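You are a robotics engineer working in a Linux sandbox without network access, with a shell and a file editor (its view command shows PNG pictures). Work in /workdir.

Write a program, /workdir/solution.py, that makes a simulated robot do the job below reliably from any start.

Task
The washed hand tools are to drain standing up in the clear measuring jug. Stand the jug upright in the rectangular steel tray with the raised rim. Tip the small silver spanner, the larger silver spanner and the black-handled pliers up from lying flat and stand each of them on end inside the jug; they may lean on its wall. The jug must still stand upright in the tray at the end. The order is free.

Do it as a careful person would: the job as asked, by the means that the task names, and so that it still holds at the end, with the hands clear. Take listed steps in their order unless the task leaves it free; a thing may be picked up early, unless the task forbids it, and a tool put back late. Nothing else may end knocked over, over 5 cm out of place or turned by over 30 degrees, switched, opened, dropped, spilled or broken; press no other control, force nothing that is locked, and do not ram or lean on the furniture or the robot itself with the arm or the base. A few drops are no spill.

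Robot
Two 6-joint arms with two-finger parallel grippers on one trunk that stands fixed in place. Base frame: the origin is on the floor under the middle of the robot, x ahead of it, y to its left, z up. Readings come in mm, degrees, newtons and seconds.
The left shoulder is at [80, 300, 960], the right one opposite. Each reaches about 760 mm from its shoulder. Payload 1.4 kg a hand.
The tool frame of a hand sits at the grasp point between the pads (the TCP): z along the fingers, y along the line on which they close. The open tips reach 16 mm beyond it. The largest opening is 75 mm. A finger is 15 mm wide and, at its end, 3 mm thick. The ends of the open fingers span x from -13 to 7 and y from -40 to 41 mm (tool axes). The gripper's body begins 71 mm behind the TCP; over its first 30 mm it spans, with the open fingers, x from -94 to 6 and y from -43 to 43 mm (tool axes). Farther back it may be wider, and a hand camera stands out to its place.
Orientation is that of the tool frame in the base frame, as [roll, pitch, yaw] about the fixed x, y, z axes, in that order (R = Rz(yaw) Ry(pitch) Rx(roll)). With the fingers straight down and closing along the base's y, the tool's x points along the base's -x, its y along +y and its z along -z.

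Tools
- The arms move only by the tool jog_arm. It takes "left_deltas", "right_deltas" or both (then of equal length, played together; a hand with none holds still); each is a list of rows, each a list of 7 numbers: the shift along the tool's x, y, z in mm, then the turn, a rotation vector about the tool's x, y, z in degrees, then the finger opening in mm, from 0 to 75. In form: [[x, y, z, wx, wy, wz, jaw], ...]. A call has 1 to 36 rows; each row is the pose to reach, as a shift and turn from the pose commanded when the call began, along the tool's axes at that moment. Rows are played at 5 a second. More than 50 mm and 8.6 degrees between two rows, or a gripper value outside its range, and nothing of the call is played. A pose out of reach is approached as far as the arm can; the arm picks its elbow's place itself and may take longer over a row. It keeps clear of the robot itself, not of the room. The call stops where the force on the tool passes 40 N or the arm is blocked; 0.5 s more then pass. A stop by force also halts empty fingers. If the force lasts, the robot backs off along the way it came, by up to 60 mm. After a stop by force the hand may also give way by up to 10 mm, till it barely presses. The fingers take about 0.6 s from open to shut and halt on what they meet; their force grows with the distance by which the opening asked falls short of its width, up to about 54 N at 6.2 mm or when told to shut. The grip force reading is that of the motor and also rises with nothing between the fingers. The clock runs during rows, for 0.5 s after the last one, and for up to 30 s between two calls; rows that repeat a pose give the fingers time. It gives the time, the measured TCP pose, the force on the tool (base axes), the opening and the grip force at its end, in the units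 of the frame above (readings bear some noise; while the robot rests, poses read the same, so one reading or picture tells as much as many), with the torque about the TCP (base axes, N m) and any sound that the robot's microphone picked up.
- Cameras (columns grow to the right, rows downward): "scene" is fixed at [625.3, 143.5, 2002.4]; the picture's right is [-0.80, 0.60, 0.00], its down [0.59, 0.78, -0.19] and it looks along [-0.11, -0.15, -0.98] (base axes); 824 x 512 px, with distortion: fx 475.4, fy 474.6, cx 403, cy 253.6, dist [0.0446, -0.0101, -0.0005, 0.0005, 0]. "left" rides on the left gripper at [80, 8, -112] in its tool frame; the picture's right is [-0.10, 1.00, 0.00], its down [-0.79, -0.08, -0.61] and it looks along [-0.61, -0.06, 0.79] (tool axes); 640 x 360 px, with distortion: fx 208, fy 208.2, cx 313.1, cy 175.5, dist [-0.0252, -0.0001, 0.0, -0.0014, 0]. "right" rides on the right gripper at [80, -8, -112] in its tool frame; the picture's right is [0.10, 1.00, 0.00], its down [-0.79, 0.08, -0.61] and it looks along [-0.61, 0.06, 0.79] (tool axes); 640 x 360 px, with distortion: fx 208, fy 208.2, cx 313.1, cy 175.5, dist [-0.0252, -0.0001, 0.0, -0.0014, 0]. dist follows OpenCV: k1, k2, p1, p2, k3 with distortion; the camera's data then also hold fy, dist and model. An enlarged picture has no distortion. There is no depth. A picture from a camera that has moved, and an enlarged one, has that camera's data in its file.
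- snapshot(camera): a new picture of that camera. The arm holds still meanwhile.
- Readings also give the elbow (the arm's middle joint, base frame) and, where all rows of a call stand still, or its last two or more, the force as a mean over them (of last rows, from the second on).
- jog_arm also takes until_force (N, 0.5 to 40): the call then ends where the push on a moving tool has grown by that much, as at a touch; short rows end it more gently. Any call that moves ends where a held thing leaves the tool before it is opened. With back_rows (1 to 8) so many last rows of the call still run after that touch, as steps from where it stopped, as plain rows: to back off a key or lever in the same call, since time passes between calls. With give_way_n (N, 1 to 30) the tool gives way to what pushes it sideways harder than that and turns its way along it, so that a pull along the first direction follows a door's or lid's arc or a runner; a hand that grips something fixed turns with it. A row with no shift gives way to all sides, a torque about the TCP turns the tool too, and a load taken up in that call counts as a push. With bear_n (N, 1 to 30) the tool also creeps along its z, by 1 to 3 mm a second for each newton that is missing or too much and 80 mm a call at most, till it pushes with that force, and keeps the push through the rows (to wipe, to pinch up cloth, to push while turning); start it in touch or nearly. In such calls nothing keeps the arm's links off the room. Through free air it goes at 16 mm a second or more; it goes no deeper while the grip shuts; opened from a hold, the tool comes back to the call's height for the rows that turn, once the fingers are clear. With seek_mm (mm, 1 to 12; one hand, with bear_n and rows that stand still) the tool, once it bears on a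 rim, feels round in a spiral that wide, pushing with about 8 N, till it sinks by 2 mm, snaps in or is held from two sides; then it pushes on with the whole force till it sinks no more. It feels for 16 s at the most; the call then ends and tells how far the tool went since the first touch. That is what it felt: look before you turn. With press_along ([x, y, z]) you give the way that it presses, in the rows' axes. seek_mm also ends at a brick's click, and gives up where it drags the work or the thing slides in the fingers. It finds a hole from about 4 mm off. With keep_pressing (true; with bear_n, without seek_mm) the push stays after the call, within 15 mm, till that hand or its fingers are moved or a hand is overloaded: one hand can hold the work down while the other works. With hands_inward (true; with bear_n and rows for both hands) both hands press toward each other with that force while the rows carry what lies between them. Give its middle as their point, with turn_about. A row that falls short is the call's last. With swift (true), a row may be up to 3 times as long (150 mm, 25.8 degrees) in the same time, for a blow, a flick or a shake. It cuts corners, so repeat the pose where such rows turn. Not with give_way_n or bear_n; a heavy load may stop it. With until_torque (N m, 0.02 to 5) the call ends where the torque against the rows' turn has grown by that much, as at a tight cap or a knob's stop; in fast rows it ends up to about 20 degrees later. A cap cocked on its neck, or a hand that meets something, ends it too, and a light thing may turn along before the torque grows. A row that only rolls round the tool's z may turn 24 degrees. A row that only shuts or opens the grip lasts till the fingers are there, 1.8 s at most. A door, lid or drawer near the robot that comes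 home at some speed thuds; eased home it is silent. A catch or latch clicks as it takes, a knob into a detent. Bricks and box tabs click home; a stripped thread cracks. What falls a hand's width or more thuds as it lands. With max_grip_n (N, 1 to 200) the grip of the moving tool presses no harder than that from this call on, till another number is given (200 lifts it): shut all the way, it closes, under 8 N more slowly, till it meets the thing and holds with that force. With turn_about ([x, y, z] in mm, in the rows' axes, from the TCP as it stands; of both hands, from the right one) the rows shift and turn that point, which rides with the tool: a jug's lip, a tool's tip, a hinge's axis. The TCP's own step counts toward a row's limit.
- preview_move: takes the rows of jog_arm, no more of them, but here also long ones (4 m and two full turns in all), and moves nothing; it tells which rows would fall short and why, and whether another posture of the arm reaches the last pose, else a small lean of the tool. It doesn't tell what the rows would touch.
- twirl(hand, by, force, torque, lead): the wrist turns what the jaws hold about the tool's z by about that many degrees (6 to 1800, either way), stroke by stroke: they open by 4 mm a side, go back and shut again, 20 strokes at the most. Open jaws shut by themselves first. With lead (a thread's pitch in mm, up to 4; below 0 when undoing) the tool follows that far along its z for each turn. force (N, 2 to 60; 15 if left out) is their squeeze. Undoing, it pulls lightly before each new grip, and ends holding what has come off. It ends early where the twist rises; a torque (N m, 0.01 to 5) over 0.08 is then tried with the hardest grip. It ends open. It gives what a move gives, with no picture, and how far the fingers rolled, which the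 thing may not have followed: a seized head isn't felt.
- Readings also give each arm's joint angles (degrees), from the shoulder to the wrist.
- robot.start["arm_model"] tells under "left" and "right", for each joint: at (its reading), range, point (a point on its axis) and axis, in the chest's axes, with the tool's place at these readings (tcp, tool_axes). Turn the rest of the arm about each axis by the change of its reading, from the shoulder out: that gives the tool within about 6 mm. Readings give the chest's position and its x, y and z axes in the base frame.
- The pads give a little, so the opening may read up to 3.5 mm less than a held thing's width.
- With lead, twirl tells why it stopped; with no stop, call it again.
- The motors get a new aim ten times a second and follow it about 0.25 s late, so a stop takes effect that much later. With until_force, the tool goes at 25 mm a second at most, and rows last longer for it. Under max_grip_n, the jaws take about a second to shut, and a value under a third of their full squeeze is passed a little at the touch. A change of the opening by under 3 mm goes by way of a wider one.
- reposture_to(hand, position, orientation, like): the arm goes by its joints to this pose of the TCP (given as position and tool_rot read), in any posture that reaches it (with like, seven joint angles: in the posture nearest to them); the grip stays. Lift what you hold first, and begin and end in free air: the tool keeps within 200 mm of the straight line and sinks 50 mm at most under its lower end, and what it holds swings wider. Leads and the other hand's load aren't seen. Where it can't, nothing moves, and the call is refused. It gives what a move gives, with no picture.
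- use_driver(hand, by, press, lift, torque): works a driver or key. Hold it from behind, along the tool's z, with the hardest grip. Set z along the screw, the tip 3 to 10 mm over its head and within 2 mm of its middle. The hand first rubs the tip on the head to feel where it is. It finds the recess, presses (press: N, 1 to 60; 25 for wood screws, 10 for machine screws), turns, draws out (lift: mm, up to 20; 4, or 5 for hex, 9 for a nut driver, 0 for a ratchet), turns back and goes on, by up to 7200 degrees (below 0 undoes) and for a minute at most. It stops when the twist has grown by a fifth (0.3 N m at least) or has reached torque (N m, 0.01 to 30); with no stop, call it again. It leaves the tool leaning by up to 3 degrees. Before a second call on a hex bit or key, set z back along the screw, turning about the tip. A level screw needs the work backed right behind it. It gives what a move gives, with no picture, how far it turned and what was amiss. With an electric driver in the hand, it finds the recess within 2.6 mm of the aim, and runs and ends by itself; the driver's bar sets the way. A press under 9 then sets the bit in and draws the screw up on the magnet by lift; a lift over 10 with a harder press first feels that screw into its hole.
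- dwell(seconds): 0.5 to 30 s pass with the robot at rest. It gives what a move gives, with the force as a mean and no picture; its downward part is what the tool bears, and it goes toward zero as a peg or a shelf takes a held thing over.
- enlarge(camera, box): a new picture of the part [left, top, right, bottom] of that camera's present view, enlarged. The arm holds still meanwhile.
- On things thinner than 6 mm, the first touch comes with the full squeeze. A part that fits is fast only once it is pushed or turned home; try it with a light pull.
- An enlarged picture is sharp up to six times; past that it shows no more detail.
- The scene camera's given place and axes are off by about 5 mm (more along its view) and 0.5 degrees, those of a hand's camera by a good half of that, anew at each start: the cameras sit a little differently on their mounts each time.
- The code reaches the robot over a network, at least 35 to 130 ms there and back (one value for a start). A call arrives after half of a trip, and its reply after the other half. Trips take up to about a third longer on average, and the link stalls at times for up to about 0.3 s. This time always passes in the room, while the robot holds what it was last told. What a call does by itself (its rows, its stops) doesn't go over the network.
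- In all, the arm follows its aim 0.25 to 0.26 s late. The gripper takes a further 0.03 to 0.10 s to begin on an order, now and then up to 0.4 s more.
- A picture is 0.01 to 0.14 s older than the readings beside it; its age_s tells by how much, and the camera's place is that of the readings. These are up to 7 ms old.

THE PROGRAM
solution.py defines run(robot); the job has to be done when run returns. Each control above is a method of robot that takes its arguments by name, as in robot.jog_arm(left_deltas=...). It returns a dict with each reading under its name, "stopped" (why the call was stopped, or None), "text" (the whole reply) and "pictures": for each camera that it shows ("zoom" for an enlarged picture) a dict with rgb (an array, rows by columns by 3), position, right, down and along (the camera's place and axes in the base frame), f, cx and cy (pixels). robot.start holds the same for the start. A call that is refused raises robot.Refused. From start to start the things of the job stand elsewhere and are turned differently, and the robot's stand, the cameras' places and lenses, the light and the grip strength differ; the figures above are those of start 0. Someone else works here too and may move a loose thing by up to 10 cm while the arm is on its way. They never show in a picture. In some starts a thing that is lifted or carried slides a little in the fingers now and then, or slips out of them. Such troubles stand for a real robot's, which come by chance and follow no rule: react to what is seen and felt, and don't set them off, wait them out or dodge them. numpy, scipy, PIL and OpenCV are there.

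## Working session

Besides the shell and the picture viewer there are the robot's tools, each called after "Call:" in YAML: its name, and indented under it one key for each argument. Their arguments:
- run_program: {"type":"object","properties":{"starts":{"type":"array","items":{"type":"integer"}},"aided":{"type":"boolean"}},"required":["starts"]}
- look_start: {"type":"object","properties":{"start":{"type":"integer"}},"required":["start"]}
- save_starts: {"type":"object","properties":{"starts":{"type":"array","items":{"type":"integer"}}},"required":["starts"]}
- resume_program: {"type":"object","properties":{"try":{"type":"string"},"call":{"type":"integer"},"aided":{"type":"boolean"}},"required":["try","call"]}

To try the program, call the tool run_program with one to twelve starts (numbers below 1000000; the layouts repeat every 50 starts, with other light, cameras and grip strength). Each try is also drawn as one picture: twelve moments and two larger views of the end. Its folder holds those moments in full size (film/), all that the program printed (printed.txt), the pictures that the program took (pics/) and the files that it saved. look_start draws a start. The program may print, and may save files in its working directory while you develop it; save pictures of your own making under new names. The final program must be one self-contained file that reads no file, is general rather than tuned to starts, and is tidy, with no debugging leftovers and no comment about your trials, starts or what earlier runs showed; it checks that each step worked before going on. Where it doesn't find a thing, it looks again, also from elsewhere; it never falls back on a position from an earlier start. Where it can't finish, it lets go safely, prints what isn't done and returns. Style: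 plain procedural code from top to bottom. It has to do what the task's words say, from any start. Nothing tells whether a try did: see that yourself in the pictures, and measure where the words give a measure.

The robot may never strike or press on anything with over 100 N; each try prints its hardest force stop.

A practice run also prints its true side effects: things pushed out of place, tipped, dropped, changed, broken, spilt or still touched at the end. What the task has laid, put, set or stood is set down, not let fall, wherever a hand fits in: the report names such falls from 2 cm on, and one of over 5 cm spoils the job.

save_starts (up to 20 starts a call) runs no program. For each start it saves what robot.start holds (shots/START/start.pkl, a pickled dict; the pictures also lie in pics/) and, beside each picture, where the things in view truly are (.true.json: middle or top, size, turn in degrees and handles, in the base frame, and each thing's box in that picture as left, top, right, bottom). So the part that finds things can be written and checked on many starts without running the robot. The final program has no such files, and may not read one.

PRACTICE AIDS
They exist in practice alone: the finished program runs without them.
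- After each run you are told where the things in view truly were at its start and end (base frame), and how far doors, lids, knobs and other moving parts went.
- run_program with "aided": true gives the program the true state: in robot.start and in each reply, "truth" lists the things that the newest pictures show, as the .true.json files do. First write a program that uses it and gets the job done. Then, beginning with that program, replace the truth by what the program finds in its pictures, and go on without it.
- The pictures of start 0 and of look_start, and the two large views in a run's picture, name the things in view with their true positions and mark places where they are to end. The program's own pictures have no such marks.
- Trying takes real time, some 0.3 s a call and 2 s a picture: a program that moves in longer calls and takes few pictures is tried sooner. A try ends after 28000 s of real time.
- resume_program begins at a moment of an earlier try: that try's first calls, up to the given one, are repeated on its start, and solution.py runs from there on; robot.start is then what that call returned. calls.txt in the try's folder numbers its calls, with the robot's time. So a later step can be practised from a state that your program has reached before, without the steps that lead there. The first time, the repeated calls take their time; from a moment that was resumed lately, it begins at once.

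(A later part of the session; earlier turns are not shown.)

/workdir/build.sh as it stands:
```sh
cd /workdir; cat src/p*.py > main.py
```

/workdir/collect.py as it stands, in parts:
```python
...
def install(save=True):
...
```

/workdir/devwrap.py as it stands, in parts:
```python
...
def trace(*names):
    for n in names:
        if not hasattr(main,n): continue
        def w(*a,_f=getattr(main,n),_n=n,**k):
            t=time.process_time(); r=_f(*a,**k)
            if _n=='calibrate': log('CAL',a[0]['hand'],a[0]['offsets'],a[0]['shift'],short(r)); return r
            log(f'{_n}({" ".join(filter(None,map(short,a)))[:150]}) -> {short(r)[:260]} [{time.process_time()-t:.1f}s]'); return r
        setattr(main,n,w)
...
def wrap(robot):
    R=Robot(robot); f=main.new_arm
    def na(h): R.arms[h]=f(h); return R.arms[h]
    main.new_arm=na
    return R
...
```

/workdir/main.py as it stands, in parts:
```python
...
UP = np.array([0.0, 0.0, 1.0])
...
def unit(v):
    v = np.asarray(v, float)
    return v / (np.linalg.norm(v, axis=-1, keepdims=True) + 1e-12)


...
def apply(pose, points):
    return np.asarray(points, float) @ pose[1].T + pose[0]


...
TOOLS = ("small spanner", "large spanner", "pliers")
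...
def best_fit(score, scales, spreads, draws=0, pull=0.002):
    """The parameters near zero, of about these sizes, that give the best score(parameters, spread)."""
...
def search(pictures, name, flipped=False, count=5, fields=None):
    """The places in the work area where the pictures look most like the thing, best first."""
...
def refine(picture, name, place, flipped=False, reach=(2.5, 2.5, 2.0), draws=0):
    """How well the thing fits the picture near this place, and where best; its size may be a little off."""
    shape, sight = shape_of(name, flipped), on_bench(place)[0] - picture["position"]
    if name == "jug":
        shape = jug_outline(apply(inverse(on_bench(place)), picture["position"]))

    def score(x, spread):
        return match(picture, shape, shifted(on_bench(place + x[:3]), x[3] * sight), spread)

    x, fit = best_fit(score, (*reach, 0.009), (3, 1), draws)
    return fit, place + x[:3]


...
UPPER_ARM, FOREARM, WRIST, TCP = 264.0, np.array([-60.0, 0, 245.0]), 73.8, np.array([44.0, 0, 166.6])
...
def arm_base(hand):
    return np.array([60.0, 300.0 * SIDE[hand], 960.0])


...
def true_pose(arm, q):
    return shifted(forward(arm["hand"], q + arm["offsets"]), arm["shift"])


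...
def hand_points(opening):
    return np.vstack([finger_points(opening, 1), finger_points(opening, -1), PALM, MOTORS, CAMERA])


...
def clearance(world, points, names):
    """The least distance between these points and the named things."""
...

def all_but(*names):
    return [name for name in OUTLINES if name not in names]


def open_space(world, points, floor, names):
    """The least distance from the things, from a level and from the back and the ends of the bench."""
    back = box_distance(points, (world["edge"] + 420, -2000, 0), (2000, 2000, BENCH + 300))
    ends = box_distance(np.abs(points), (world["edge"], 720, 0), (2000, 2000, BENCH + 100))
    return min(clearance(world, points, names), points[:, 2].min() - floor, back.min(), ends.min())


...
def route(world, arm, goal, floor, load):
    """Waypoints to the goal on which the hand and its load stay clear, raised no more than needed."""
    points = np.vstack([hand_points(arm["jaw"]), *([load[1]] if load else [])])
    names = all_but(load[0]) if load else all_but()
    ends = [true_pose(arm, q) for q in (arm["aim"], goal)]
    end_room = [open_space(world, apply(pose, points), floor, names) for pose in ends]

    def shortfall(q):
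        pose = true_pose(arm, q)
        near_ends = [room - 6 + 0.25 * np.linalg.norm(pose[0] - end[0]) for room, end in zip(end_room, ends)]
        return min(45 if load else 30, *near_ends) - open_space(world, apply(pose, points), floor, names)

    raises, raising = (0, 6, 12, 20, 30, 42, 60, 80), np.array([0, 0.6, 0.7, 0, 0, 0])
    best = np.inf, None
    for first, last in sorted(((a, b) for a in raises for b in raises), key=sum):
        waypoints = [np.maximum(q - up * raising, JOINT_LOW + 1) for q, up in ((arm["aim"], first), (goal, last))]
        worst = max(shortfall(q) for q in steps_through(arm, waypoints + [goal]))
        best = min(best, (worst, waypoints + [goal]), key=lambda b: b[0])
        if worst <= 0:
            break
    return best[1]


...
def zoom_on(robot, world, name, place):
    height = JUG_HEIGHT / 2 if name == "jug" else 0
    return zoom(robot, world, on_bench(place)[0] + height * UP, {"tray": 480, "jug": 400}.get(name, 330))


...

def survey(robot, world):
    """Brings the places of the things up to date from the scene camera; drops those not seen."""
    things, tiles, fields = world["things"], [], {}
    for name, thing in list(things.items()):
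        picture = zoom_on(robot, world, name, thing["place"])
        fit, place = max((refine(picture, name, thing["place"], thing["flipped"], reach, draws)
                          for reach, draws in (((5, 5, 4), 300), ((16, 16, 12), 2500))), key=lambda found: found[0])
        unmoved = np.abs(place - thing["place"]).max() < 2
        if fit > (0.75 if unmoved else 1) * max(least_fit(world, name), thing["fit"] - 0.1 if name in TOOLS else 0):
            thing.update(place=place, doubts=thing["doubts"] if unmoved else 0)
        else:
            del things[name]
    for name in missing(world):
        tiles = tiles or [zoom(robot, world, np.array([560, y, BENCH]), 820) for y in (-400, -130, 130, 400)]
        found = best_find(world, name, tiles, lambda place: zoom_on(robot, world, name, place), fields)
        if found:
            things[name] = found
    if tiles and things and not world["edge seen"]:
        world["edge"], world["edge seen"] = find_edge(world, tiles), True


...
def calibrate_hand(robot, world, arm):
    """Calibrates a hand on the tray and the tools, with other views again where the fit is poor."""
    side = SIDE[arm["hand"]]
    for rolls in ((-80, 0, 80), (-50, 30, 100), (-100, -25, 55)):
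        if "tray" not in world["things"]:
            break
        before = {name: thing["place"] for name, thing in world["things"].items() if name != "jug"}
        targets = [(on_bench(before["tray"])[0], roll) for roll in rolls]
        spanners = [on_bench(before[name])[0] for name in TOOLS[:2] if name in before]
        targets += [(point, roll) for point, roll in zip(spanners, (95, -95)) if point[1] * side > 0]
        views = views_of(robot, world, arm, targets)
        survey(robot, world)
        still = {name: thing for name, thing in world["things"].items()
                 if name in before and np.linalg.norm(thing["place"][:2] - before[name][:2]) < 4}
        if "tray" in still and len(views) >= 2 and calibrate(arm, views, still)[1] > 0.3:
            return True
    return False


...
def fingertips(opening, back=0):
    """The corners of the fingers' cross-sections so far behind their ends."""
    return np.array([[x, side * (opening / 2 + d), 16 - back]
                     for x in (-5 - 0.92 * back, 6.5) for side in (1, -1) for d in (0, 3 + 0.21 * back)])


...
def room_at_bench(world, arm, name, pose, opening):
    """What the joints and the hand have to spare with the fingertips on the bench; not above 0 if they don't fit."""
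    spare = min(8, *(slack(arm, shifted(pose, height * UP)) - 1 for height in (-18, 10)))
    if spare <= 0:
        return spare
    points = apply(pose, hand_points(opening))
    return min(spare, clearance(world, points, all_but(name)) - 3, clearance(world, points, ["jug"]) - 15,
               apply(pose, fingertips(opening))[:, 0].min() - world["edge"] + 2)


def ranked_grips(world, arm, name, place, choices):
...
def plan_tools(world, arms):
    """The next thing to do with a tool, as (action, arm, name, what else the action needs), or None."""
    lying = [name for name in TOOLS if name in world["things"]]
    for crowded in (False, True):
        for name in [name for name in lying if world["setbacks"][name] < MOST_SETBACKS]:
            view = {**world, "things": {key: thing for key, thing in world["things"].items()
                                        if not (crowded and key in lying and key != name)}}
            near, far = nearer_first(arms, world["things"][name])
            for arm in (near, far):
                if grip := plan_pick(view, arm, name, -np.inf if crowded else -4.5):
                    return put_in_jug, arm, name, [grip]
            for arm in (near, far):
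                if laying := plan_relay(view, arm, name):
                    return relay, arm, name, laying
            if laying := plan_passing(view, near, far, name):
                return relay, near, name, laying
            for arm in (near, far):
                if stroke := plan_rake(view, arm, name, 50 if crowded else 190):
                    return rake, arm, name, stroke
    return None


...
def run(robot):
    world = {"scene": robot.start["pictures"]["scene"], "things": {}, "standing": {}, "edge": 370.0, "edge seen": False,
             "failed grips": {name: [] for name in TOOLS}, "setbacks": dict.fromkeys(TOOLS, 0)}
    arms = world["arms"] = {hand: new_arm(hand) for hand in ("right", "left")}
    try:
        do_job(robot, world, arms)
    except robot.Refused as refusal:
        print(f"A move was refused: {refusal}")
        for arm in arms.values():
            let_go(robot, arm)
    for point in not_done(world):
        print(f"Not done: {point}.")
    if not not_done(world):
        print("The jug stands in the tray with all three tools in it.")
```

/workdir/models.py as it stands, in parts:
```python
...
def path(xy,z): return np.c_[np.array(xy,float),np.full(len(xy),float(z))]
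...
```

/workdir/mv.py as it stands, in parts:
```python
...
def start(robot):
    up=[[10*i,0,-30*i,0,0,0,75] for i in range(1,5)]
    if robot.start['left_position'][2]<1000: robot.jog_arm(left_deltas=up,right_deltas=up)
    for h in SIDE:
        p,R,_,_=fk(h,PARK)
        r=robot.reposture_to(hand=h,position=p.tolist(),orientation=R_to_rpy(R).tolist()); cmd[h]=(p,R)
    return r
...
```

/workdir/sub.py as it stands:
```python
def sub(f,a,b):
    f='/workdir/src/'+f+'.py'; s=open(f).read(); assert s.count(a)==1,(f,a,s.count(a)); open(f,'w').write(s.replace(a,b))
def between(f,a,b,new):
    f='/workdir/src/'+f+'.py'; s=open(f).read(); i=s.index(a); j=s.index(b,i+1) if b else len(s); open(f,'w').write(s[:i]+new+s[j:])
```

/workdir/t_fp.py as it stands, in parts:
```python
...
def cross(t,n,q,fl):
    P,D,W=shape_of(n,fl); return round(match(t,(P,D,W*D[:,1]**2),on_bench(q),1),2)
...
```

```bash
cd /workdir; cat > /tmp/e1.py <<'EOF'
from sub import *
sub('p2','''    """How well the thing fits the picture near this place, and where best; its size may be a little off."""
''','''    """How well the thing fits the picture near this place, and where best; a small one's size may be a little off."""
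''')
sub('p2','''    x, fit = best_fit(score, (*reach, 0.009), (3, 1), draws)
''','''    x, fit = best_fit(score, (*reach, 0 if name == "tray" else 0.009), (3, 1), draws)
''')
sub('p5','''def survey(robot, world):
''','''def find_again(picture, name, thing):
    """How well and where a thing fits round its last place; one that fits there as before needs no wider search."""
    finds = [refine(picture, name, thing["place"], thing["flipped"])]
    if finds[0][0] < thing["fit"] - 0.06 or np.abs(finds[0][1] - thing["place"]).max() > 2:
        finds += [refine(picture, name, thing["place"], thing["flipped"], reach, draws)
                  for reach, draws in (((5, 5, 4), 300), ((16, 16, 12), 2500))]
    return max(finds, key=lambda found: found[0])


def survey(robot, world):
''')
sub('p5','''        picture = zoom_on(robot, world, name, thing["place"])
        fit, place = max((refine(picture, name, thing["place"], thing["flipped"], reach, draws)
                          for reach, draws in (((5, 5, 4), 300), ((16, 16, 12), 2500))), key=lambda found: found[0])
''','''        fit, place = find_again(zoom_on(robot, world, name, thing["place"]), name, thing)
''')
sub('p5','before[name][:2]) < 4}','before[name][:2]) < 8}')
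sub('p4','''def all_but(*names):
''','''def wrist_room(world, arm, pose):
    """The least distance between the jug, with its tools, and the wrist's motor, which juts out square to the hand."""
    wrist = apply(pose, -TCP)
    out = unit(np.cross(pose[1][:, 2], np.cross(UP, wrist - arm_base(arm["hand"]))))
    return clearance(world, wrist + np.outer((0, 20, 40, 62, 85), out), ["jug", *world["standing"]]) - 31


def all_but(*names):
''')
sub('p4','''    ends = [true_pose(arm, q) for q in (arm["aim"], goal)]
    end_room = [open_space(world, apply(pose, points), floor, names) for pose in ends]

    def shortfall(q):
        pose = true_pose(arm, q)
        near_ends = [room - 6 + 0.25 * np.linalg.norm(pose[0] - end[0]) for room, end in zip(end_room, ends)]
        return min(45 if load else 30, *near_ends) - open_space(world, apply(pose, points), floor, names)
''','''
    def room_at(pose):
        return min(open_space(world, apply(pose, points), floor, names), wrist_room(world, arm, pose))

    ends = [true_pose(arm, q) for q in (arm["aim"], goal)]
    end_room = [room_at(pose) for pose in ends]

    def shortfall(q):
        pose = true_pose(arm, q)
        near_ends = [room - 6 + 0.25 * np.linalg.norm(pose[0] - end[0]) for room, end in zip(end_room, ends)]
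        return min(45 if load else 30, *near_ends) - room_at(pose)
''')
sub('p7','''    points = apply(pose, hand_points(opening))
    return min(spare, clearance(world, points, all_but(name)) - 3, clearance(world, points, ["jug"]) - 15,
               apply(pose, fingertips(opening))[:, 0].min() - world["edge"] + 2)
''','''    points = apply(pose, hand_points(opening))
    inside_edge = apply(pose, fingertips(opening))[:, 0].min() - world["edge"] + world["overhang"]
    return min(spare, clearance(world, points, all_but(name)) - 3, clearance(world, points, ["jug"]) - 15,
               wrist_room(world, arm, pose) - 12, inside_edge / 2)
''')
sub('p9','''            view = {**world, "things": {key: thing for key, thing in world["things"].items()
                                        if not (crowded and key in lying and key != name)}}
''','''            heeded = {key: thing for key, thing in world["things"].items() if key == name or key not in TOOLS}
            view = {**world, "things": heeded, "overhang": 25} if crowded else world
''')
sub('p9','''    """The next thing to do with a tool, as (action, arm, name, what else the action needs), or None."""
''','''    """The next thing to do with a tool, as (action, arm, name, what else the action needs), or None.

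    Where a tool lies too crowded for anything else, a finger may brush the other tools or pass the bench's edge.
    """
''')
sub('p9','''             "failed grips": {name: [] for name in TOOLS}, "setbacks"''','''             "overhang": 2, "failed grips": {name: [] for name in TOOLS}, "setbacks"''')
EOF
python /tmp/e1.py && sh build.sh && awk 'length>120{print FILENAME": "FNR}' main.py; cat t_jug.py | head -30; grep -n "edge" t_*.py | head -20; cat collect.py
```

```text
from t_find import *
import json
def layout(s):
    t=json.load(open(f'shots/{s}/pics/000_scene.true.json'))['things']; T={}; edge=None
    for x in t:
        n={'measuring jug':'jug','circlip pliers':'pliers','drying tray':'tray'}.get(x['name'])
        if x['name']=='spanner': n='small' if x['size'][0]<160 else 'large'
        if n and 'centre' in x: T[n]=x
        if x['name']=='spanners drawer': edge=x['handles'][0][0]+15
    w={'things':{N[k]:{'place':true_place(T,k),'flipped':False} for k in T},'edge':edge,'standing':{},'failed grips':{n:[] for n in TOOLS},'setbacks':dict.fromkeys(TOOLS,0)}
    if 'tray' not in w['things']: w['things']['tray']={'place':np.array([620,-40,0.]),'flipped':False}
    if edge is None: w['edge']=w['things']['pliers']['place'][0]-250
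    return w
if __name__=='__main__':
  print(apply(forward('left',PARKED),hand_points(75)).min(0),forward('left',PARKED)[0])
  for s in range(20):
    w=layout(s); a=new_arm('right'); t=time.time(); p=plan_jug(w,a)
    if p is None: print(s,None); continue
    j=w['things']['jug']['place']; tray=on_bench(w['things']['tray']['place'])[0]
    print(s,int(w['edge']),len(pinches(w,a)),'ang',int(azimuth(p[0][0])),'tilt',int(np.degrees(np.arccos(-p[0][1][2,2]))),'twist',p[1][2]-j[2],'handle',int(wrap(p[1][2]-azimuth(tray-arm_base('left')))),joints_for(a,chain(on_bench(j),p[0])),joints_for(a,chain(on_bench(p[1]),p[0])),round(time.time()-t,1),[None if v is None else int(np.linalg.norm(v[0]-tray)) for v in [viewpoint(w,a,tray,r) for r in(-80,0,80)]])
t_after.py:6:    w={'things':{'jug':{'place':D['jug']},'tray':{'place':D['tray']}},'standing':{},'edge':300,'edge seen':False}
t_fp.py:10:        if l.startswith('find_edge'): edge=float(l.split('->')[1].split()[0])
t_fp.py:17:                if p[0]<edge-10: continue
t_fp.py:22:    print(run[4:],int(edge),*o,sep=' | ')
t_hang5.py:22:    change = {**picture, "hidden": cv2.dilate(hidden.astype(np.uint8), np.ones((5, 5))) > 0, "edges": {0: edge_field(new * G)}}
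t_hang6.py:22:    change = {**picture, "hidden": cv2.dilate(hidden.astype(np.uint8), np.ones((5, 5))) > 0, "edges": {0: edge_field(new * G)}}
t_held2.py:4:    F=edges(view,0.7); r,c=np.nonzero((np.abs(F)>0.35)&~view['hidden'])
t_jt.py:10:    im=cv2.cvtColor((np.abs(edges(p,1))*255).astype(np.uint8),cv2.COLOR_GRAY2BGR)
t_jug.py:4:    t=json.load(open(f'shots/{s}/pics/000_scene.true.json'))['things']; T={}; edge=None
t_jug.py:9:        if x['name']=='spanners drawer': edge=x['handles'][0][0]+15
t_jug.py:10:    w={'things':{N[k]:{'place':true_place(T,k),'flipped':False} for k in T},'edge':edge,'standing':{},'failed grips':{n:[] for n in TOOLS},'setbacks':dict.fromkeys(TOOLS,0)}
t_jug.py:12:    if edge is None: w['edge']=w['things']['pliers']['place'][0]-250
t_jug.py:20:    print(s,int(w['edge']),len(pinches(w,a)),'ang',int(azimuth(p[0][0])),'tilt',int(np.degrees(np.arccos(-p[0][1][2,2]))),'twist',p[1][2]-j[2],'handle',int(wrap(p[1][2]-azimuth(tray-arm_base('left')))),joints_for(a,chain(on_bench(j),p[0])),joints_for(a,chain(on_bench(p[1]),p[0])),round(time.time()-t,1),[None if v is None else int(np.linalg.norm(v[0]-tray)) for v in [viewpoint(w,a,tray,r) for r in(-80,0,80)]])
t_stress.py:13:        if p is None: return False,o+['FAIL',{n:w['things'][n]['place'].round().astype(int).tolist() for n in waiting},w['edge'],w['things']['jug']['place'].round().tolist()]
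t_stress.py:29:            if pts[:,0].min()>w['edge']+8 and clearance(w,pts,all_but(n))>3 and pts[:,0].max()<w['edge']+(340 if n in TOOLS else 320): T[n]['place']=p; break
"""dev: logs and saves the side views"""
import pickle, numpy as np, main, devwrap
from main import *
def install(save=True):
    f=main.hanging_grip; h=main.put_in_jug; sw=main.start_watching; ch=main.clear_hands; S={'n':0}; D={}
    def slim(p): return {k:v for k,v in p.items() if k!='edges'}
    def f2(empty,picture,arm,name,thing,grip):
        fit,seen=f(empty,picture,arm,name,thing,grip); T=devwrap.truth(S['r'].last).get(name.split()[0]); H=hand_pose(arm)
        P0,P=chain(H,inverse(grip['pose'])),chain(H,inverse(seen['pose'])); tilt=lambda P: np.degrees(np.arccos(P[1][2,2]))
        c=[0,(18 if name=='pliers' else 0)*(-1 if thing['flipped'] else 1),4]
        devwrap.log(f"SIDE {name.split()[0]} fit {fit:.2f} turn {turn_vector(seen['pose'][1].T@grip['pose'][1])} foot moved {np.linalg.norm(foot_in_hand(seen)-foot_in_hand(grip)):.0f} tilt plan {tilt(P0):.0f} est {tilt(P):.0f} true {T and T['tilt']}",T and (np.array(T['centre'])-apply(P,c)))
        D.setdefault('tops',[]).append(dict(empty=slim(empty),picture=slim(picture),arm={k:arm[k] for k in('hand','offsets','shift','jaw')}|{'reply':{k:v for k,v in arm['reply'].items() if k not in('pictures','truth')}},name=name,thing=dict(thing),grip=grip,truth=T))
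        return fit,seen
    def sw2(*a):
        r=S['w']=sw(*a); devwrap.log('WATCH',r and hand_pose(r[0])[0]); return r
    def h2(robot,world,arm,name,grip):
        D.clear(); S['r']=robot; j=world['things']['jug']['place'].copy()
        D.update(name=name,jug=j,thing=dict(world['things'][name]),tray=world['things']['tray']['place'].copy(),scene_before=slim(zoom(robot,world,on_bench(j)[0],600)))
        r=h(robot,world,arm,name,grip); D['result']=r; D['scene_after']=slim(zoom(robot,world,on_bench(j)[0],600)); D['truth_after']=devwrap.truth(robot.last)
        S['n']+=1
        if save and (r or S['n']<2): pickle.dump(D,open(f"side{S['n']}.pkl",'wb'))
        return r
    main.hanging_grip=f2; main.put_in_jug=h2; main.start_watching=sw2
```

```bash
cd /workdir; python - <<'EOF'
from sub import *
sub('p2','''and where best; a small one's size may be a little off."""''','''and where best; the jug or a tool may be off in scale."""''')
EOF
sh build.sh; awk 'length>120{print FILENAME": "FNR}' main.py; sed -i "s/'edge':edge,'standing'/'edge':edge,'overhang':2,'standing'/" t_jug.py; (python t_stress.py 0 65 > /tmp/s1.txt 2>&1 & python t_stress.py 65 130 > /tmp/s2.txt 2>&1; wait); cat /tmp/s1.txt /tmp/s2.txt
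```

```text
0  True sx-52a30L16 l p:lay(29) pb10 2s
1  True sx48a30L20 l:lay(30) l pb-10 3s
2  True s:lay(5) sx-51a24L16 l pb-10 2s
3  True s:lay(89) sx63a12L20 l:rake75(80) l p:rake0(54) p:lay(58) pb-10 6s
4  True sx47a24L16 l:lay(24) l pb-10 3s
5  True s:lay(30) sx-52a30L16 l pb-10 2s
6  True s:lay(15) sx48a30L20 l p:lay(87) p 5s
7  True sx-52a30L16 l p:lay(73) pb-10 2s
8  True sx-51a24L16 l:rake0(60) l p:rake0(100) pb10 2s
9  True s:rake75(70) sx-51a24L20 l:rake0(27) l p:rake0(100) pb10 3s
10  True sx-51a24L16 l:rake75(140) l p:rake0(46) pb-10 2s
11  True sx-52a30L16 l:lay(25) l pb10 3s
12  True sx48a30L16 l:lay(48) l p:lay(41) pb10 3s
13  True s:lay(9) sx48a30L16 l p 2s
14  True s:lay(8) sx48a30L20 l p:lay(64) pb-10 3s
15  True sx-52a30L16 l:lay(6) l p:lay(18) pb10 3s
16  True sx-52a30L16 l p:lay(29) pb10 2s
17  True sx-51a24L16 l pb10 1s
18  True sx48a30L16 l:lay(33) l p:lay(79) p 2s
19  True s:lay(44) sx-51a24L16 l p:rake0(32) pb-10 2s
23 tr True Rs:lay(490) Rsx48a30L16 l:rake75(90) l:lay(209) Rl:lay(525) Rl p:rake0(62) pb-10 17s
79 tr True s:lay(252) Rs:lay(210) Rsx63a12L20 l:lay(138) Rl:lay(251) Rl p:rake0(70) p:lay(38) pb-10 23s
129 no jug plan ('tray', array([ 537.5, -317.5,  -68. ]), array([679.9,  72.8,  91.2]))
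```

```bash
cd /workdir; cat solution.py | head -30; sed -n '390,400p' runs/033_start29/calls.txt | cut -c1-200; ls runs/033_start29 | head
```

```text
import sys
sys.path.insert(0,'/workdir')
import devwrap, main
devwrap.trace('refine','find_edge','calibrate','calibrate_hand','plan_jug','move_jug','lower_to_touch','survey','plan_pick','plan_relay','plan_passing','plan_rake','pick_up','lay_down','rake','stand_in_jug','touch_bench','seen_from_hand','still_there','change_in_jug','lower_into_jug','put_in_jug','look_around','carry_jug','best_find')
import collect; collect.install()
def run(robot):
    main.run(devwrap.wrap(robot))
390 575.2 s enlarge
391 577.3 s enlarge
392 577.7 s enlarge
393 578.1 s enlarge
394 579.8 s enlarge
395 580.2 s enlarge
396 580.7 s enlarge
calls.txt
film
film.png
pics
printed.txt
solution.py
```

Call:
run_program:
  starts: [27,28,29]
  aided: true

```text
start 27: the program ran to its end; ended at 507 s after 328 calls; force stops 0; side effects: none; picture: runs/038_start27/film.png
truly, at the start (base frame, mm): measuring jug middle [468.0, -346.0, 972.0], turned -172.0 degrees; drying tray top [481.0, -97.0, 901.0], turned 8.0 degrees; spanner middle [433.0, 158.0, 903.0], turned 118.0 degrees; oil jug top [482.0, -344.0, 904.0], turned -172.0 degrees; spanner middle [530.0, 250.0, 904.0], turned -90.0 degrees; circlip pliers middle [600.0, 250.0, 905.0], turned -90.0 degrees; pliers handle middle [570.0, 269.0, 906.0], turned to -0.0 degrees (shut 0.0, open 14.0); steel tongs middle [516.0, -736.0, 908.0], turned -90.0 degrees; spanners drawer middle [560.0, -400.0, 740.0], slid to 0.0 (shut 0.0, open 400.0); bearings drawer middle [560.0, -400.0, 624.0], slid to 0.0 (shut 0.0, open 400.0); inspection cover middle [500.0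, 660.0, 904.0], turned -90.0 degrees; steel parts dish middle [730.0, -580.0, 921.0], turned -90.0 degrees; drying tray middle [481.0, -97.0, 909.0], turned 8.0 degrees; heater dial middle [605.0, -868.0, 936.0], turned to 0.0 degrees (shut 0.0, open 90.0)
truly, at the end (base frame, mm): measuring jug middle [480.0, -115.0, 976.0], turned -120.0 degrees; drying tray top [481.0, -97.0, 901.0], turned 8.0 degrees; spanner middle [519.0, -121.0, 977.0], turned -38.0 degrees; oil jug top [487.0, -102.0, 908.0], turned -120.0 degrees; spanner middle [478.0, -110.0, 982.0], turned 119.0 degrees; circlip pliers middle [495.0, -110.0, 988.0], turned 157.0 degrees; inspection cover middle [500.0, 660.0, 904.0], turned -90.0 degrees
truly, parts that move: pliers handle turns from 0 (shut) to 14 (open) degrees: -0 at the start, -0 to 5.7 on the way, -0 at the end; spanners drawer slides from 0 (shut) to 400 (open) mm: 0 at the start, 0 to 0 on the way, 0 at the end; bearings drawer slides from 0 (shut) to 400 (open) mm: 0 at the start, 0 to 0 on the way, 0 at the end; heater dial turns from 0 (shut) to 90 (open) degrees: 0 at the start, 0 to 0 on the way, 0 at the end; bolted input shaft turns from 0 (shut) to 360 (open) degrees: 0 at the start, 0 to 0 on the way, 0 at the end; bolt shank slides from 0 (shut) to 42 (open) mm: 0 at the start, 0 to 0 on the way, 0 at the end; bolt shank slides from 0 (shut) to 63 (open) mm: 0 at the start, 0 to 0 on the way, 0 at the end; hosed input shaft turns from 0 (shut) to 360 (open) degrees: -0 at the start, -0 to -0 on the way, -0 at the end
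The jug stands in the tray with all three tools in it.

start 28: the program ran to its end; ended at 385 s after 264 calls; force stops 0; side effects: none; picture: runs/038_start28/film.png
truly, at the start (base frame, mm): measuring jug middle [597.0, -146.0, 972.0], turned -143.0 degrees; drying tray top [475.0, 143.0, 901.0], turned 95.0 degrees; spanner middle [436.0, 445.0, 903.0], turned -36.0 degrees; oil jug top [609.0, -137.0, 904.0], turned -143.0 degrees; spanner middle [530.0, 400.0, 904.0], turned -90.0 degrees; circlip pliers middle [631.0, 394.0, 905.0], turned 71.0 degrees; drying tray middle [475.0, 143.0, 909.0], turned 95.0 degrees; spanners drawer middle [560.0, -250.0, 740.0], slid to 0.0 (shut 0.0, open 400.0); steel tongs middle [516.0, -586.0, 908.0], turned -90.0 degrees; pliers handle middle [654.0, 367.0, 906.0], turned to -0.0 degrees (shut 0.0, open 14.0); bearings drawer middle [560.0, -250.0, 624.0], slid to 0.0 (shut 0.0, open 400.0); neutral switch middle [739.0, 204.0, 910.0], turned -135.0 degrees; steel parts dish middle [730.0, -430.0, 921.0], turned -90.0 degrees
truly, at the end (base frame, mm): measuring jug middle [479.0, 126.0, 976.0], turned -93.0 degrees; spanner middle [513.0, 138.0, 976.0], turned 151.0 degrees; oil jug top [480.0, 141.0, 908.0], turned -93.0 degrees; spanner middle [497.0, 135.0, 987.0], turned -39.0 degrees; circlip pliers middle [480.0, 129.0, 989.0], turned -173.0 degrees; steel tongs middle [516.0, -586.0, 908.0], turned -90.0 degrees
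truly, parts that move: spanners drawer slides from 0 (shut) to 400 (open) mm: 0 at the start, 0 to 0 on the way, 0 at the end; pliers handle turns from 0 (shut) to 14 (open) degrees: -0 at the start, -0 to 1.8 on the way, 1.8 at the end; bearings drawer slides from 0 (shut) to 400 (open) mm: 0 at the start, 0 to 0 on the way, 0 at the end; bolted input shaft turns from 0 (shut) to 360 (open) degrees: 0 at the start, 0 to 0 on the way, 0 at the end; bolt shank slides from 0 (shut) to 63 (open) mm: 0 at the start, 0 to 0 on the way, 0 at the end; inner mounting bolt turns from 0 (shut) to 14283 (open) degrees: 0 at the start, 0 to 0 on the way, 0 at the end; heater dial turns from 0 (shut) to 90 (open) degrees: 0 at the start, 0 to 0 on the way, 0 at the end
The jug stands in the tray with all three tools in it.

start 29: the program ran to its end; ended at 590 s after 417 calls; force stops 0; side effects: none; picture: runs/038_start29/film.png
truly, at the start (base frame, mm): measuring jug middle [612.0, -339.0, 972.0], turned 179.0 degrees; drying tray top [599.0, 94.0, 901.0], turned 124.0 degrees; spanner middle [505.0, 339.0, 903.0], turned -81.0 degrees; oil jug top [627.0, -339.0, 904.0], turned 179.0 degrees; spanner middle [630.0, 350.0, 904.0], turned -90.0 degrees; circlip pliers middle [707.0, 448.0, 905.0], turned 95.0 degrees; drying tray middle [599.0, 94.0, 909.0], turned 124.0 degrees; pliers handle middle [739.0, 432.0, 906.0], turned to -0.0 degrees (shut 0.0, open 14.0); spanners drawer middle [660.0, -300.0, 740.0], slid to 0.0 (shut 0.0, open 400.0); cross screwdriver middle [680.0, -430.0, 730.0], turned -90.0 degrees; bearings drawer middle [660.0, -300.0, 624.0], slid to 0.0 (shut 0.0, open 400.0)
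truly, at the end (base frame, mm): measuring jug middle [592.0, 96.0, 976.0], turned -79.0 degrees; drying tray top [599.0, 94.0, 901.0], turned 124.0 degrees; spanner middle [623.0, 93.0, 977.0], turned 143.0 degrees; oil jug top [589.0, 111.0, 908.0], turned -79.0 degrees; spanner middle [595.0, 91.0, 987.0], turned -98.0 degrees; circlip pliers middle [590.0, 99.0, 987.0], turned 174.0 degrees
truly, parts that move: pliers handle turns from 0 (shut) to 14 (open) degrees: -0 at the start, -0 to 0.3 on the way, 0.3 at the end; spanners drawer slides from 0 (shut) to 400 (open) mm: 0 at the start, 0 to 0 on the way, 0 at the end; bearings drawer slides from 0 (shut) to 400 (open) mm: 0 at the start, 0 to 0 on the way, 0 at the end; bolted input shaft turns from 0 (shut) to 360 (open) degrees: 0 at the start, 0 to 0 on the way, 0 at the end; bolt shank slides from 0 (shut) to 42 (open) mm: 0 at the start, 0 to 0 on the way, 0 at the end; outer mounting bolt turns from 0 (shut) to 9474 (open) degrees: 0 at the start, 0 to 0 on the way, 0 at the end; inner mounting bolt turns from 0 (shut) to 14283 (open) degrees: 0 at the start, 0 to 0 on the way, 0 at the end
Looking again: the small spanner did not show under the hand.
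Looking again: the pliers slipped out of the fingers.
The jug stands in the tray with all three tools in it.
```

```bash
cd /workdir; grep -a "^CAL\|^calibrate_hand" runs/038*/log.txt | cut -c1-160; python t_tilts.py 038; python hi.py 038_start29 | cut -c1-150
```

```text
runs/038_start27/log.txt:CAL right [ 0.1 -0.4 -0.3 -3.9  0.6 -0.1] [-14.1  -1.   -7.3] (0.49,0.71)
runs/038_start27/log.txt:calibrate_hand(right) -> True [2.3s]
runs/038_start27/log.txt:CAL left [-0.   0.9 -0.2  2.2  0.3 -0.2] [13.4  1.  -1.9] (0.48,0.53)
runs/038_start27/log.txt:calibrate_hand(left) -> True [3.6s]
runs/038_start28/log.txt:CAL right [ 0.2 -0.4 -0.3 -1.8  1.5  1.4] [-12.8   9.5  -4.1] (0.46,0.70)
runs/038_start28/log.txt:calibrate_hand(right) -> True [2.1s]
runs/038_start28/log.txt:CAL left [ 0.4 -0.  -0.1 -0.8  1.1 -4. ] [-1.3  4.1  0.4] (0.44,0.58)
runs/038_start28/log.txt:calibrate_hand(left) -> True [3.5s]
runs/038_start29/log.txt:CAL right [ 0.3 -0.1 -0.4  0.3  0.3 -3.4] [-0.7 15.8 -4. ] (0.46,0.69)
runs/038_start29/log.txt:calibrate_hand(right) -> True [2.2s]
runs/038_start29/log.txt:CAL left [-0.2 -0.1 -0.  -0.2  1.3 -0.2] [-4.1  4.2 -0.9] (0.45,0.62)
runs/038_start29/log.txt:calibrate_hand(left) -> True [3.7s]
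038_27 l:s a30b0 x48 s-1.2 z1026 j0,0 [77 - -] | l:l a18b0 x-59 s-1.3 z1051 j0,0 [77 64 -] | l:p a8b10 x-64 s0.95 z1055 j2,-3 [77 60 62]
038_28 l:s a30b0 x-52 s-2.1 z1029 j0,0 [77 - -] | l:l a24b0 x54 s-4.3 z1040 j0,0 [77 64 -] | l:p a8b-10 x-63 s-1.5 z1060 j0,-1 [78 62 59]
038_29 l:s a30b0 x-52 s0.81 z1032 j0,0 [79 - -] | l:l a18b0 x53 s-1.3 z1046 j0,0 [79 67 -] | l:p a8b-10 x-63 s1.15 z1063 j0,0 [80 63 58]
== 038_start29
29 CAL right [0.3 -0.1 -0.4 0.3 0.3 -3.4] [-0.7 15.8 -4. ] (0.46,0.69)
47 CAL [-0.2 -0.1 -0. -0.2 1.3 -0.2] [-4.1 4.2 -0.9] (0.45,0.62)
49 still_there(right jug) -> True 
55 still_there(right tray) -> True 
63 move_jug -> None 
71 plan_relay(small) -> (grip(a20 b0 [36.2 0. 16.7]),[539. 350. 300.]) 
73 hover(small {place:[500.9 350.5 278.9] ([506.5 314.7 916.7],.)) -> (0.80,([507.6 314.5 916.7],.)) 
97 lay_down -> None 
104 plan_pick(small -4.50) -> grip(a30 b0 [-52. 0. 16.4]) 
110 WATCH [488.7 -171.4 1094. ]
112 hover(small {place:[542.1 350.4 300.5] ([515.7 395.2 916.4],.)) -> (0.28,([514. 383.5 916.4],.)) 
112 pick_up -> the small did not show under the hand 
112 put_in_jug -> the small did not show under the hand 
128 plan_pick(small -4.50) -> grip(a30 b0 [-52. 0. 16.4]) 
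134 WATCH [489.6 -171.3 1093.6]
136 hover(small {place:[548.6 414.8 299.4] ([523.1 460.1 916.4],.)) -> (0.81,([525.2 459.6 916.4],.)) 
150 still_there(jug) -> True 
151 SIDE small fit 0.42 turn [-0.7 0.2 -0.4] foot moved 0 tilt plan 98 est 97 true 99 [1.7 -12.5 0.9]
169 lower_into_jug -> 0.81 
187 change_in_jug -> 1180.58 
187 put_in_jug -> None 
192 plan_rake(large 190) -> (([644. 362.9 916.8],.),[-131. -0.5 0. ],75,[505.8 362.4 270.2]) 
194 hover(large {place:[625.8 362.8 270.2] ([644. 362.9 916.8],.)) -> (0.64,([644. 362.9 916.8],.)) 
211 rake -> None 
215 plan_relay(large) -> (grip(a20 b0 [4.8 -0. 16.7]),[514. 405. 270.]) 
218 hover(large {place:[502. 359.5 270.6] ([502.1 354.7 916.7],.)) -> (0.74,([500.5 354.3 916.7],.)) 
242 lay_down -> None 
249 plan_pick(large -4.50) -> grip(a18 b0 [53.3 -0. 16.8]) 
254 WATCH [346.8 -1.2 1141.1]
257 hover(large {place:[514.1 406.3 270.1] ([514.2 353. 916.8],.)) -> (0.69,([513. 352.9 916.8],.)) 
271 still_there(jug) -> True 
272 SIDE large fit 0.26 turn [-0.5 -4.7 -0.2] foot moved 11 tilt plan 102 est 107 true 106 [3.5 -10.7 2.3]
290 lower_into_jug -> -1.37 
308 change_in_jug -> 2588.68 
308 put_in_jug -> None 
312 plan_rake(pliers 190) -> (([721.9 420.9 915.2],.),[-60.7 -5.6 0. ],0,[689.1 458. 71.1]) 
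314 hover(pliers {place:[720.2 464.8 95.3] ([721.9 420.9 915.2],.)) -> (0.52,([721.9 420.9 915.2],.)) 
330 rake -> None 
333 plan_relay(pliers) -> (grip(a-45 b10 [-48.7 37.9 17.1]),[639. 405. 75.]) 
335 hover(pliers {place:[688.1 453.7 84. ] ([645.3 409.2 917.1],.)) -> (0.46,([645.3 409.2 917.1],.)) 
349 lay_down -> the pliers slipped out of the fingers 
350 stopped in row 1 (left hand): the held thing left the tool; the commanded pose is now the 
354 plan_pick(pliers -4.50) -> grip(a8 b-10 [-63.8 40.3 17.7]) 
360 WATCH [489.4 -171.5 1094.5]
363 hover(pliers {place:[640. 408.4 77.1] ([586.4 355.3 917.7],.)) -> (0.58,([586.4 354. 917.7],.)) 
378 still_there(jug) -> True 
379 SIDE pliers fit 0.56 turn [-2.8 -0.8 -0.4] foot moved 1 tilt plan 85 est 86 true 86 [-0. -12.6 0.4]
396 lower_into_jug -> 1.15 
414 change_in_jug -> 5432.89 
414 put_in_jug -> None 
jug[592,96,976]y-79t0z904 small[623,93,977]y143t80z907 large[595,91,987]y-98t63z907 pliers[590,99,987]y174t58z906
```

```bash
cd /workdir; cat runs/033_start29/printed.txt; cat > solution.py <<'EOF'
import sys
sys.path.insert(0,'/workdir')
import devwrap, main, numpy as np
devwrap.trace('refine','find_edge','calibrate','calibrate_hand','plan_jug','move_jug','lower_to_touch','survey','plan_pick','plan_relay','plan_passing','plan_rake','pick_up','lay_down','rake','stand_in_jug','touch_bench','seen_from_hand','still_there','change_in_jug','lower_into_jug','put_in_jug','look_around','carry_jug','best_find')
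import collect; collect.install()
def run(robot):
    R=devwrap.wrap(robot)
    R.start={**R.start,**robot.snapshot(camera='scene')}
    for h in ('left','right'): R.start.setdefault(h+'_position',[0,0,1200])
    main.run(R)
EOF
```

```text
Looking again: the fingers missed the large spanner.
Looking again: the fingers missed the large spanner.
Looking again: the pliers did not show under the hand.
Looking again: the remaining tools are not seen or are out of reach.
Looking again: the remaining tools are not seen or are out of reach.
Not done: standing the large spanner in the jug.
```

Call:
resume_program:
  try: "033_start29"
  call: 396
  aided: true

```text
start 29: the program ran to its end; ended at 1423 s after 775 calls; force stops 0; side effects: tongs was pushed out of place; picture: runs/039_start29/film.png
truly, at the start (base frame, mm): measuring jug middle [612.0, -339.0, 972.0], turned 179.0 degrees; drying tray top [599.0, 94.0, 901.0], turned 124.0 degrees; spanner middle [505.0, 339.0, 903.0], turned -81.0 degrees; oil jug top [627.0, -339.0, 904.0], turned 179.0 degrees; spanner middle [630.0, 350.0, 904.0], turned -90.0 degrees; circlip pliers middle [707.0, 448.0, 905.0], turned 95.0 degrees; drying tray middle [599.0, 94.0, 909.0], turned 124.0 degrees; pliers handle middle [739.0, 432.0, 906.0], turned to -0.0 degrees (shut 0.0, open 14.0); spanners drawer middle [660.0, -300.0, 740.0], slid to 0.0 (shut 0.0, open 400.0); cross screwdriver middle [680.0, -430.0, 730.0], turned -90.0 degrees; bearings drawer middle [660.0, -300.0, 624.0], slid to 0.0 (shut 0.0, open 400.0)
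truly, at the end (base frame, mm): measuring jug middle [608.0, 85.0, 976.0], turned -64.0 degrees; drying tray top [599.0, 94.0, 901.0], turned 124.0 degrees; spanner middle [633.0, 96.0, 976.0], turned 174.0 degrees; oil jug top [602.0, 98.0, 908.0], turned -64.0 degrees; spanner middle [596.0, 97.0, 987.0], turned -168.0 degrees; circlip pliers middle [604.0, 91.0, 986.0], turned 173.0 degrees
truly, parts that move: pliers handle turns from 0 (shut) to 14 (open) degrees: -0 at the start, -0 to 7.8 on the way, 1.3 at the end; spanners drawer slides from 0 (shut) to 400 (open) mm: 0 at the start, 0 to 0 on the way, 0 at the end; bearings drawer slides from 0 (shut) to 400 (open) mm: 0 at the start, 0 to 0 on the way, 0 at the end; bolted input shaft turns from 0 (shut) to 360 (open) degrees: 0 at the start, 0 to 0 on the way, 0 at the end; inner mounting bolt turns from 0 (shut) to 14283 (open) degrees: 0 at the start, 0 to 0 on the way, 0 at the end; bolt shank slides from 0 (shut) to 63 (open) mm: 0 at the start, 0 to 0 on the way, 0 at the end; heater dial turns from 0 (shut) to 90 (open) degrees: 0 at the start, 0 to 0 on the way, 0 at the end
/workdir/main.py:248: RuntimeWarning: invalid value encountered in scalar divide
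  return float((found * direction).real @ weights[seen] / max(weights[seen].sum(), least_seen))
Looking again: the remaining tools are not seen or are out of reach.
Looking again: the small spanner did not show under the hand.
Looking again: the remaining tools are not seen or are out of reach.
Looking again: the small spanner did not show under the hand.
Looking again: the remaining tools are not seen or are out of reach.
Looking again: the small spanner did not show under the hand.
Looking again: the remaining tools are not seen or are out of reach.
Looking again: the small spanner did not show under the hand.
Looking again: the remaining tools are not seen or are out of reach.
Looking again: the small spanner did not show under the hand.
Looking again: the remaining tools are not seen or are out of reach.
Looking again: the small spanner did not show under the hand.
Looking again: the remaining tools are not seen or are out of reach.
Looking again: the small spanner did not show under the hand.
Looking again: the remaining tools are not seen or are out of reach.
Looking again: the remaining tools are not seen or are out of reach.
Not done: standing the small spanner in the jug.
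```

```bash
cd /workdir; python hi.py 039_start29 | cut -c1-150 | head -70; grep -a "^best_find\|^calibrate_hand" runs/039_start29/log.txt | grep -av "None \[" | cut -c1-170 | head -40
```

```text
== 039_start29
64 CAL right [-0.9 -0.1 -0.1 -0.5 -0.4 -3.9] [0. 0. 0.] (0.44,nan)
87 CAL right [0.2 0.1 -0.9 0.8 0.2 -3.4] [2.4 19.4 -5.2] (0.42,0.59)
114 CAL [-0.1 -0.2 -0.5 0.6 1.4 -0.1] [-0.1 5.1 -3.8] (0.43,0.56)
114 plan_relay(pliers) -> (grip(a-30 b20 [-45. 39.4 18.8]),[639. 405. 75.]) 
116 hover(pliers {place:[684.1 398.8 93.7] ([647.6 351.3 918.8],.)) -> (0.46,([647.6 351.3 918.8],.)) 
141 lay_down -> None 
159 plan_pick(pliers -4.50) -> grip(a16 b0 [-65.8 38.5 16.8]) 
165 WATCH [491.4 -182.1 1093.6]
168 hover(pliers {place:[643.9 399.7 66.6] ([582.4 354.5 916.8],.)) -> (0.63,([584.1 353.2 916.8],.)) 
183 still_there(jug) -> True 
184 SIDE pliers fit 0.46 turn [0.2 -1.1 0.1] foot moved 3 tilt plan 94 est 95 true 95 [-4. -13.3 0.7]
201 lower_into_jug -> 4.76 
219 change_in_jug -> 3804.65 
219 put_in_jug -> None 
235 plan_relay(large) -> (grip(a0 b0 [0. 0. 16.]),[514. 350. 285.]) 
237 hover(large {place:[492. 363.7 270.8] ([492. 363.7 916. ],.)) -> (0.85,([496.3 361.4 916. ],.)) 
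261 lay_down -> None 
278 plan_pick(large -4.50) -> grip(a24 b0 [-60.7 0. 16.7]) 
283 WATCH [388.8 -66.5 1142.5]
285 hover(large {place:[512.1 352.7 286.2] ([495.2 410.9 916.7],.)) -> (0.72,([499.9 409.9 916.7],.)) 
299 still_there(jug) -> True 
300 SIDE large fit 0.31 turn [-1.6 -2.6 -0.7] foot moved 7 tilt plan 103 est 105 true 104 [-3.1 -10. 1.9]
310 lower_into_jug -> 62.23 
313 still_there(jug) -> True 
314 SIDE large fit 0.16 turn [1.3 -2.3 0.6] foot moved 6 tilt plan 102 est 105 true 94 [-15.1 -18.1 -0.6]
334 lower_into_jug -> -9.22 
351 change_in_jug -> 5788.74 
351 put_in_jug -> None 
394 plan_rake(right small 190) -> (([623.2 -538. 915.8],.),[-80.5 -9. 0. ],55,[543. -561. 276.3]) 
396 hover(right small {place:[612.6 -553.3 276.3],F ([623.2 -538. 915.8],.)) -> (0.40,([623.2 -538. 915.8],.)) 
396 rake -> the small did not show under the hand 
401 plan_rake(right small 190) -> (([621.2 -539.7 915.8],.),[-70.3 -9.9 0. ],55,[551.6 -563.6 278. ]) 
403 hover(right small {place:[611. -555.2 278. ],F ([621.2 -539.7 915.8],.)) -> (0.40,([621.2 -539.7 915.8],.)) 
420 rake -> None 
463 plan_relay(small) -> (grip(a-45 b0 [-54.9 -0. 15.9]),[539. 350. 300.]) 
465 hover(small {place:[501.9 89.1 304.8] ([470.5 134.2 915.9],.)) -> (0.25,([470.5 134.2 915.9],.)) 
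465 pick_up -> the small did not show under the hand 
510 plan_relay(small) -> (grip(a-45 b0 [-54.9 -0. 15.9]),[539. 350. 300.]) 
512 hover(small {place:[502.3 80.9 308.4] ([468.2 124. 915.9],.)) -> (0.22,([468.2 124. 915.9],.)) 
512 pick_up -> the small did not show under the hand 
557 plan_relay(small) -> (grip(a-45 b0 [-54.9 -0. 15.9]),[539. 350. 300.]) 
559 hover(small {place:[502.4 89.7 304.6] ([471.2 134.9 915.9],.)) -> (0.25,([471.2 134.9 915.9],.)) 
559 pick_up -> the small did not show under the hand 
604 plan_relay(small) -> (grip(a-45 b0 [-54.9 -0. 15.9]),[539. 350. 300.]) 
606 hover(small {place:[501.6 81.3 308.4] ([467.5 124.4 915.9],.)) -> (0.22,([467.5 124.4 915.9],.)) 
606 pick_up -> the small did not show under the hand 
651 plan_relay(small) -> (grip(a-45 b0 [-54.9 -0. 15.9]),[539. 350. 300.]) 
653 hover(small {place:[502.2 80.4 308.3] ([468.2 123.5 915.9],.)) -> (0.21,([468.2 123.5 915.9],.)) 
653 pick_up -> the small did not show under the hand 
698 plan_relay(small) -> (grip(a-45 b0 [-54.9 -0. 15.9]),[539. 350. 300.]) 
700 hover(small {place:[502.3 89.7 304.7] ([471.1 134.9 915.9],.)) -> (0.24,([471.1 134.9 915.9],.)) 
700 pick_up -> the small did not show under the hand 
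jug[608,85,976]y-64t0z904 small[633,96,976]y174t73z907 large[596,97,987]y-168t63z907 pliers[604,91,986]y173t58z906
best_find(tray (pic,pic,pic,pic) {18.0:.}) -> {place:[597.7 106.8 124.7],flipped:False,fit:0.91,doubts:0} [0.5s]
best_find(jug (pic,pic,pic,pic) {18.0:.,4.0:.,142.0:.}) -> {place:[594.8 110.3 294. ],flipped:False,fit:0.43,doubts:0} [0.9s]
best_find(large spanner (pic,pic,pic,pic) {18.0:.,4.0:.,142.0:.}) -> {place:[492. 363.6 270.8],flipped:False,fit:0.76,doubts:0} [0.8s]
best_find(pliers (pic,pic,pic,pic) {18.0:.,4.0:.,142.0:.}) -> {place:[684.1 398.8 93.7],flipped:False,fit:0.75,doubts:0} [0.7s]
best_find(small spanner (pic) {4.0:.}) -> {place:[ 587.9 -565.4 258.9],flipped:True,fit:0.61,doubts:0} [1.2s]
best_find(small spanner (pic) {4.0:.}) -> {place:[ 587.6 -566.3 271.5],flipped:True,fit:0.61,doubts:0} [1.1s]
calibrate_hand(right) -> True [13.4s]
calibrate_hand(left) -> True [4.9s]
best_find(small spanner (pic) {4.0:.}) -> {place:[ 596.7 -547.5 263.7],flipped:True,fit:0.60,doubts:0} [1.2s]
best_find(small spanner (pic) {4.0:.}) -> {place:[ 612.6 -553.3 276.3],flipped:True,fit:0.60,doubts:0} [1.1s]
best_find(small spanner (pic) {4.0:.}) -> {place:[501.9 89.1 304.8],flipped:False,fit:0.74,doubts:0} [1.2s]
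best_find(small spanner (pic) {4.0:.}) -> {place:[502.3 80.9 308.4],flipped:False,fit:0.73,doubts:0} [1.1s]
best_find(small spanner (pic) {4.0:.}) -> {place:[502.4 89.7 304.6],flipped:False,fit:0.74,doubts:0} [1.3s]
best_find(small spanner (pic) {4.0:.}) -> {place:[501.6 81.3 308.4],flipped:False,fit:0.73,doubts:0} [1.2s]
best_find(small spanner (pic) {4.0:.}) -> {place:[ 541.3 -555.6 288.2],flipped:True,fit:0.61,doubts:0} [1.1s]
best_find(small spanner (pic) {4.0:.}) -> {place:[502.2 80.4 308.3],flipped:False,fit:0.73,doubts:0} [1.1s]
best_find(small spanner (pic) {4.0:.}) -> {place:[502.3 89.7 304.7],flipped:False,fit:0.74,doubts:0} [1.3s]
best_find(small spanner (pic) {4.0:.}) -> {place:[554.7 12.9 123.8],flipped:False,fit:0.62,doubts:0} [1.2s]
best_find(small spanner (pic) {4.0:.}) -> {place:[501.9 79.3 308.5],flipped:False,fit:0.72,doubts:0} [1.2s]
best_find(small spanner (pic) {4.0:.}) -> {place:[503.4 88. 304.6],flipped:False,fit:0.74,doubts:0} [0.9s]
```

```bash
cd /workdir; cp dev_solution.py solution.py; grep -a "^best_find([a-z ]* (pic) " runs/02[5-9]*/log.txt runs/03[0-8]*/log.txt | grep -av "None \[" | cut -c6-170 | head -30; echo; grep -a "^look_around" runs/02[5-9]*/log.txt runs/03[0-8]*/log.txt | grep -av "\[0.0s\]" | cut -c6-100
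```

```text
027_start53/log.txt:best_find(jug (pic) {4.0:.,142.0:.}) -> {place:[621.1 -73.4 117.7],flipped:False,fit:0.40} [0.4s]
032_start73/log.txt:best_find(large spanner (pic) {4.0:.}) -> {place:[526.5 346.6 266.8],flipped:False,fit:0.66} [1.0s]
032_start73/log.txt:best_find(large spanner (pic) {4.0:.}) -> {place:[528.5 349.1 267.2],flipped:False,fit:0.75} [1.0s]
032_start73/log.txt:best_find(large spanner (pic) {4.0:.}) -> {place:[531.8 346.3 267.1],flipped:False,fit:0.67} [1.0s]
034_start27/log.txt:best_find(pliers (pic) {4.0:.}) -> {place:[601.7 244.2 273.2],flipped:False,fit:0.54,doubts:0} [1.3s]
034_start27/log.txt:best_find(pliers (pic) {4.0:.}) -> {place:[597.9 242.4 272.6],flipped:False,fit:0.54,doubts:0} [1.4s]
034_start27/log.txt:best_find(pliers (pic) {4.0:.}) -> {place:[471.9 -29.1 356. ],flipped:False,fit:0.51,doubts:0} [1.4s]
034_start27/log.txt:best_find(pliers (pic) {4.0:.}) -> {place:[595.9 233.7 271.8],flipped:False,fit:0.61,doubts:0} [1.2s]
038_start27/log.txt:best_find(pliers (pic) {4.0:.}) -> {place:[600.9 244.3 273.6],flipped:False,fit:0.55,doubts:0} [1.2s]
038_start27/log.txt:best_find(pliers (pic) {4.0:.}) -> {place:[598. 242.5 272.5],flipped:False,fit:0.54,doubts:0} [1.2s]
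038_start27/log.txt:best_find(pliers (pic) {4.0:.}) -> {place:[471.1 -28.8 355.5],flipped:False,fit:0.52,doubts:0} [1.2s]
038_start27/log.txt:best_find(pliers (pic) {4.0:.}) -> {place:[595.9 232.4 275.8],flipped:False,fit:0.61,doubts:0} [1.3s]

032_start73/log.txt:look_around({right:right,left:left}) -> None [13.5s]
034_start27/log.txt:look_around({right:right,left:left}) -> None [15.2s]
038_start27/log.txt:look_around({right:right,left:left}) -> None [15.1s]
```

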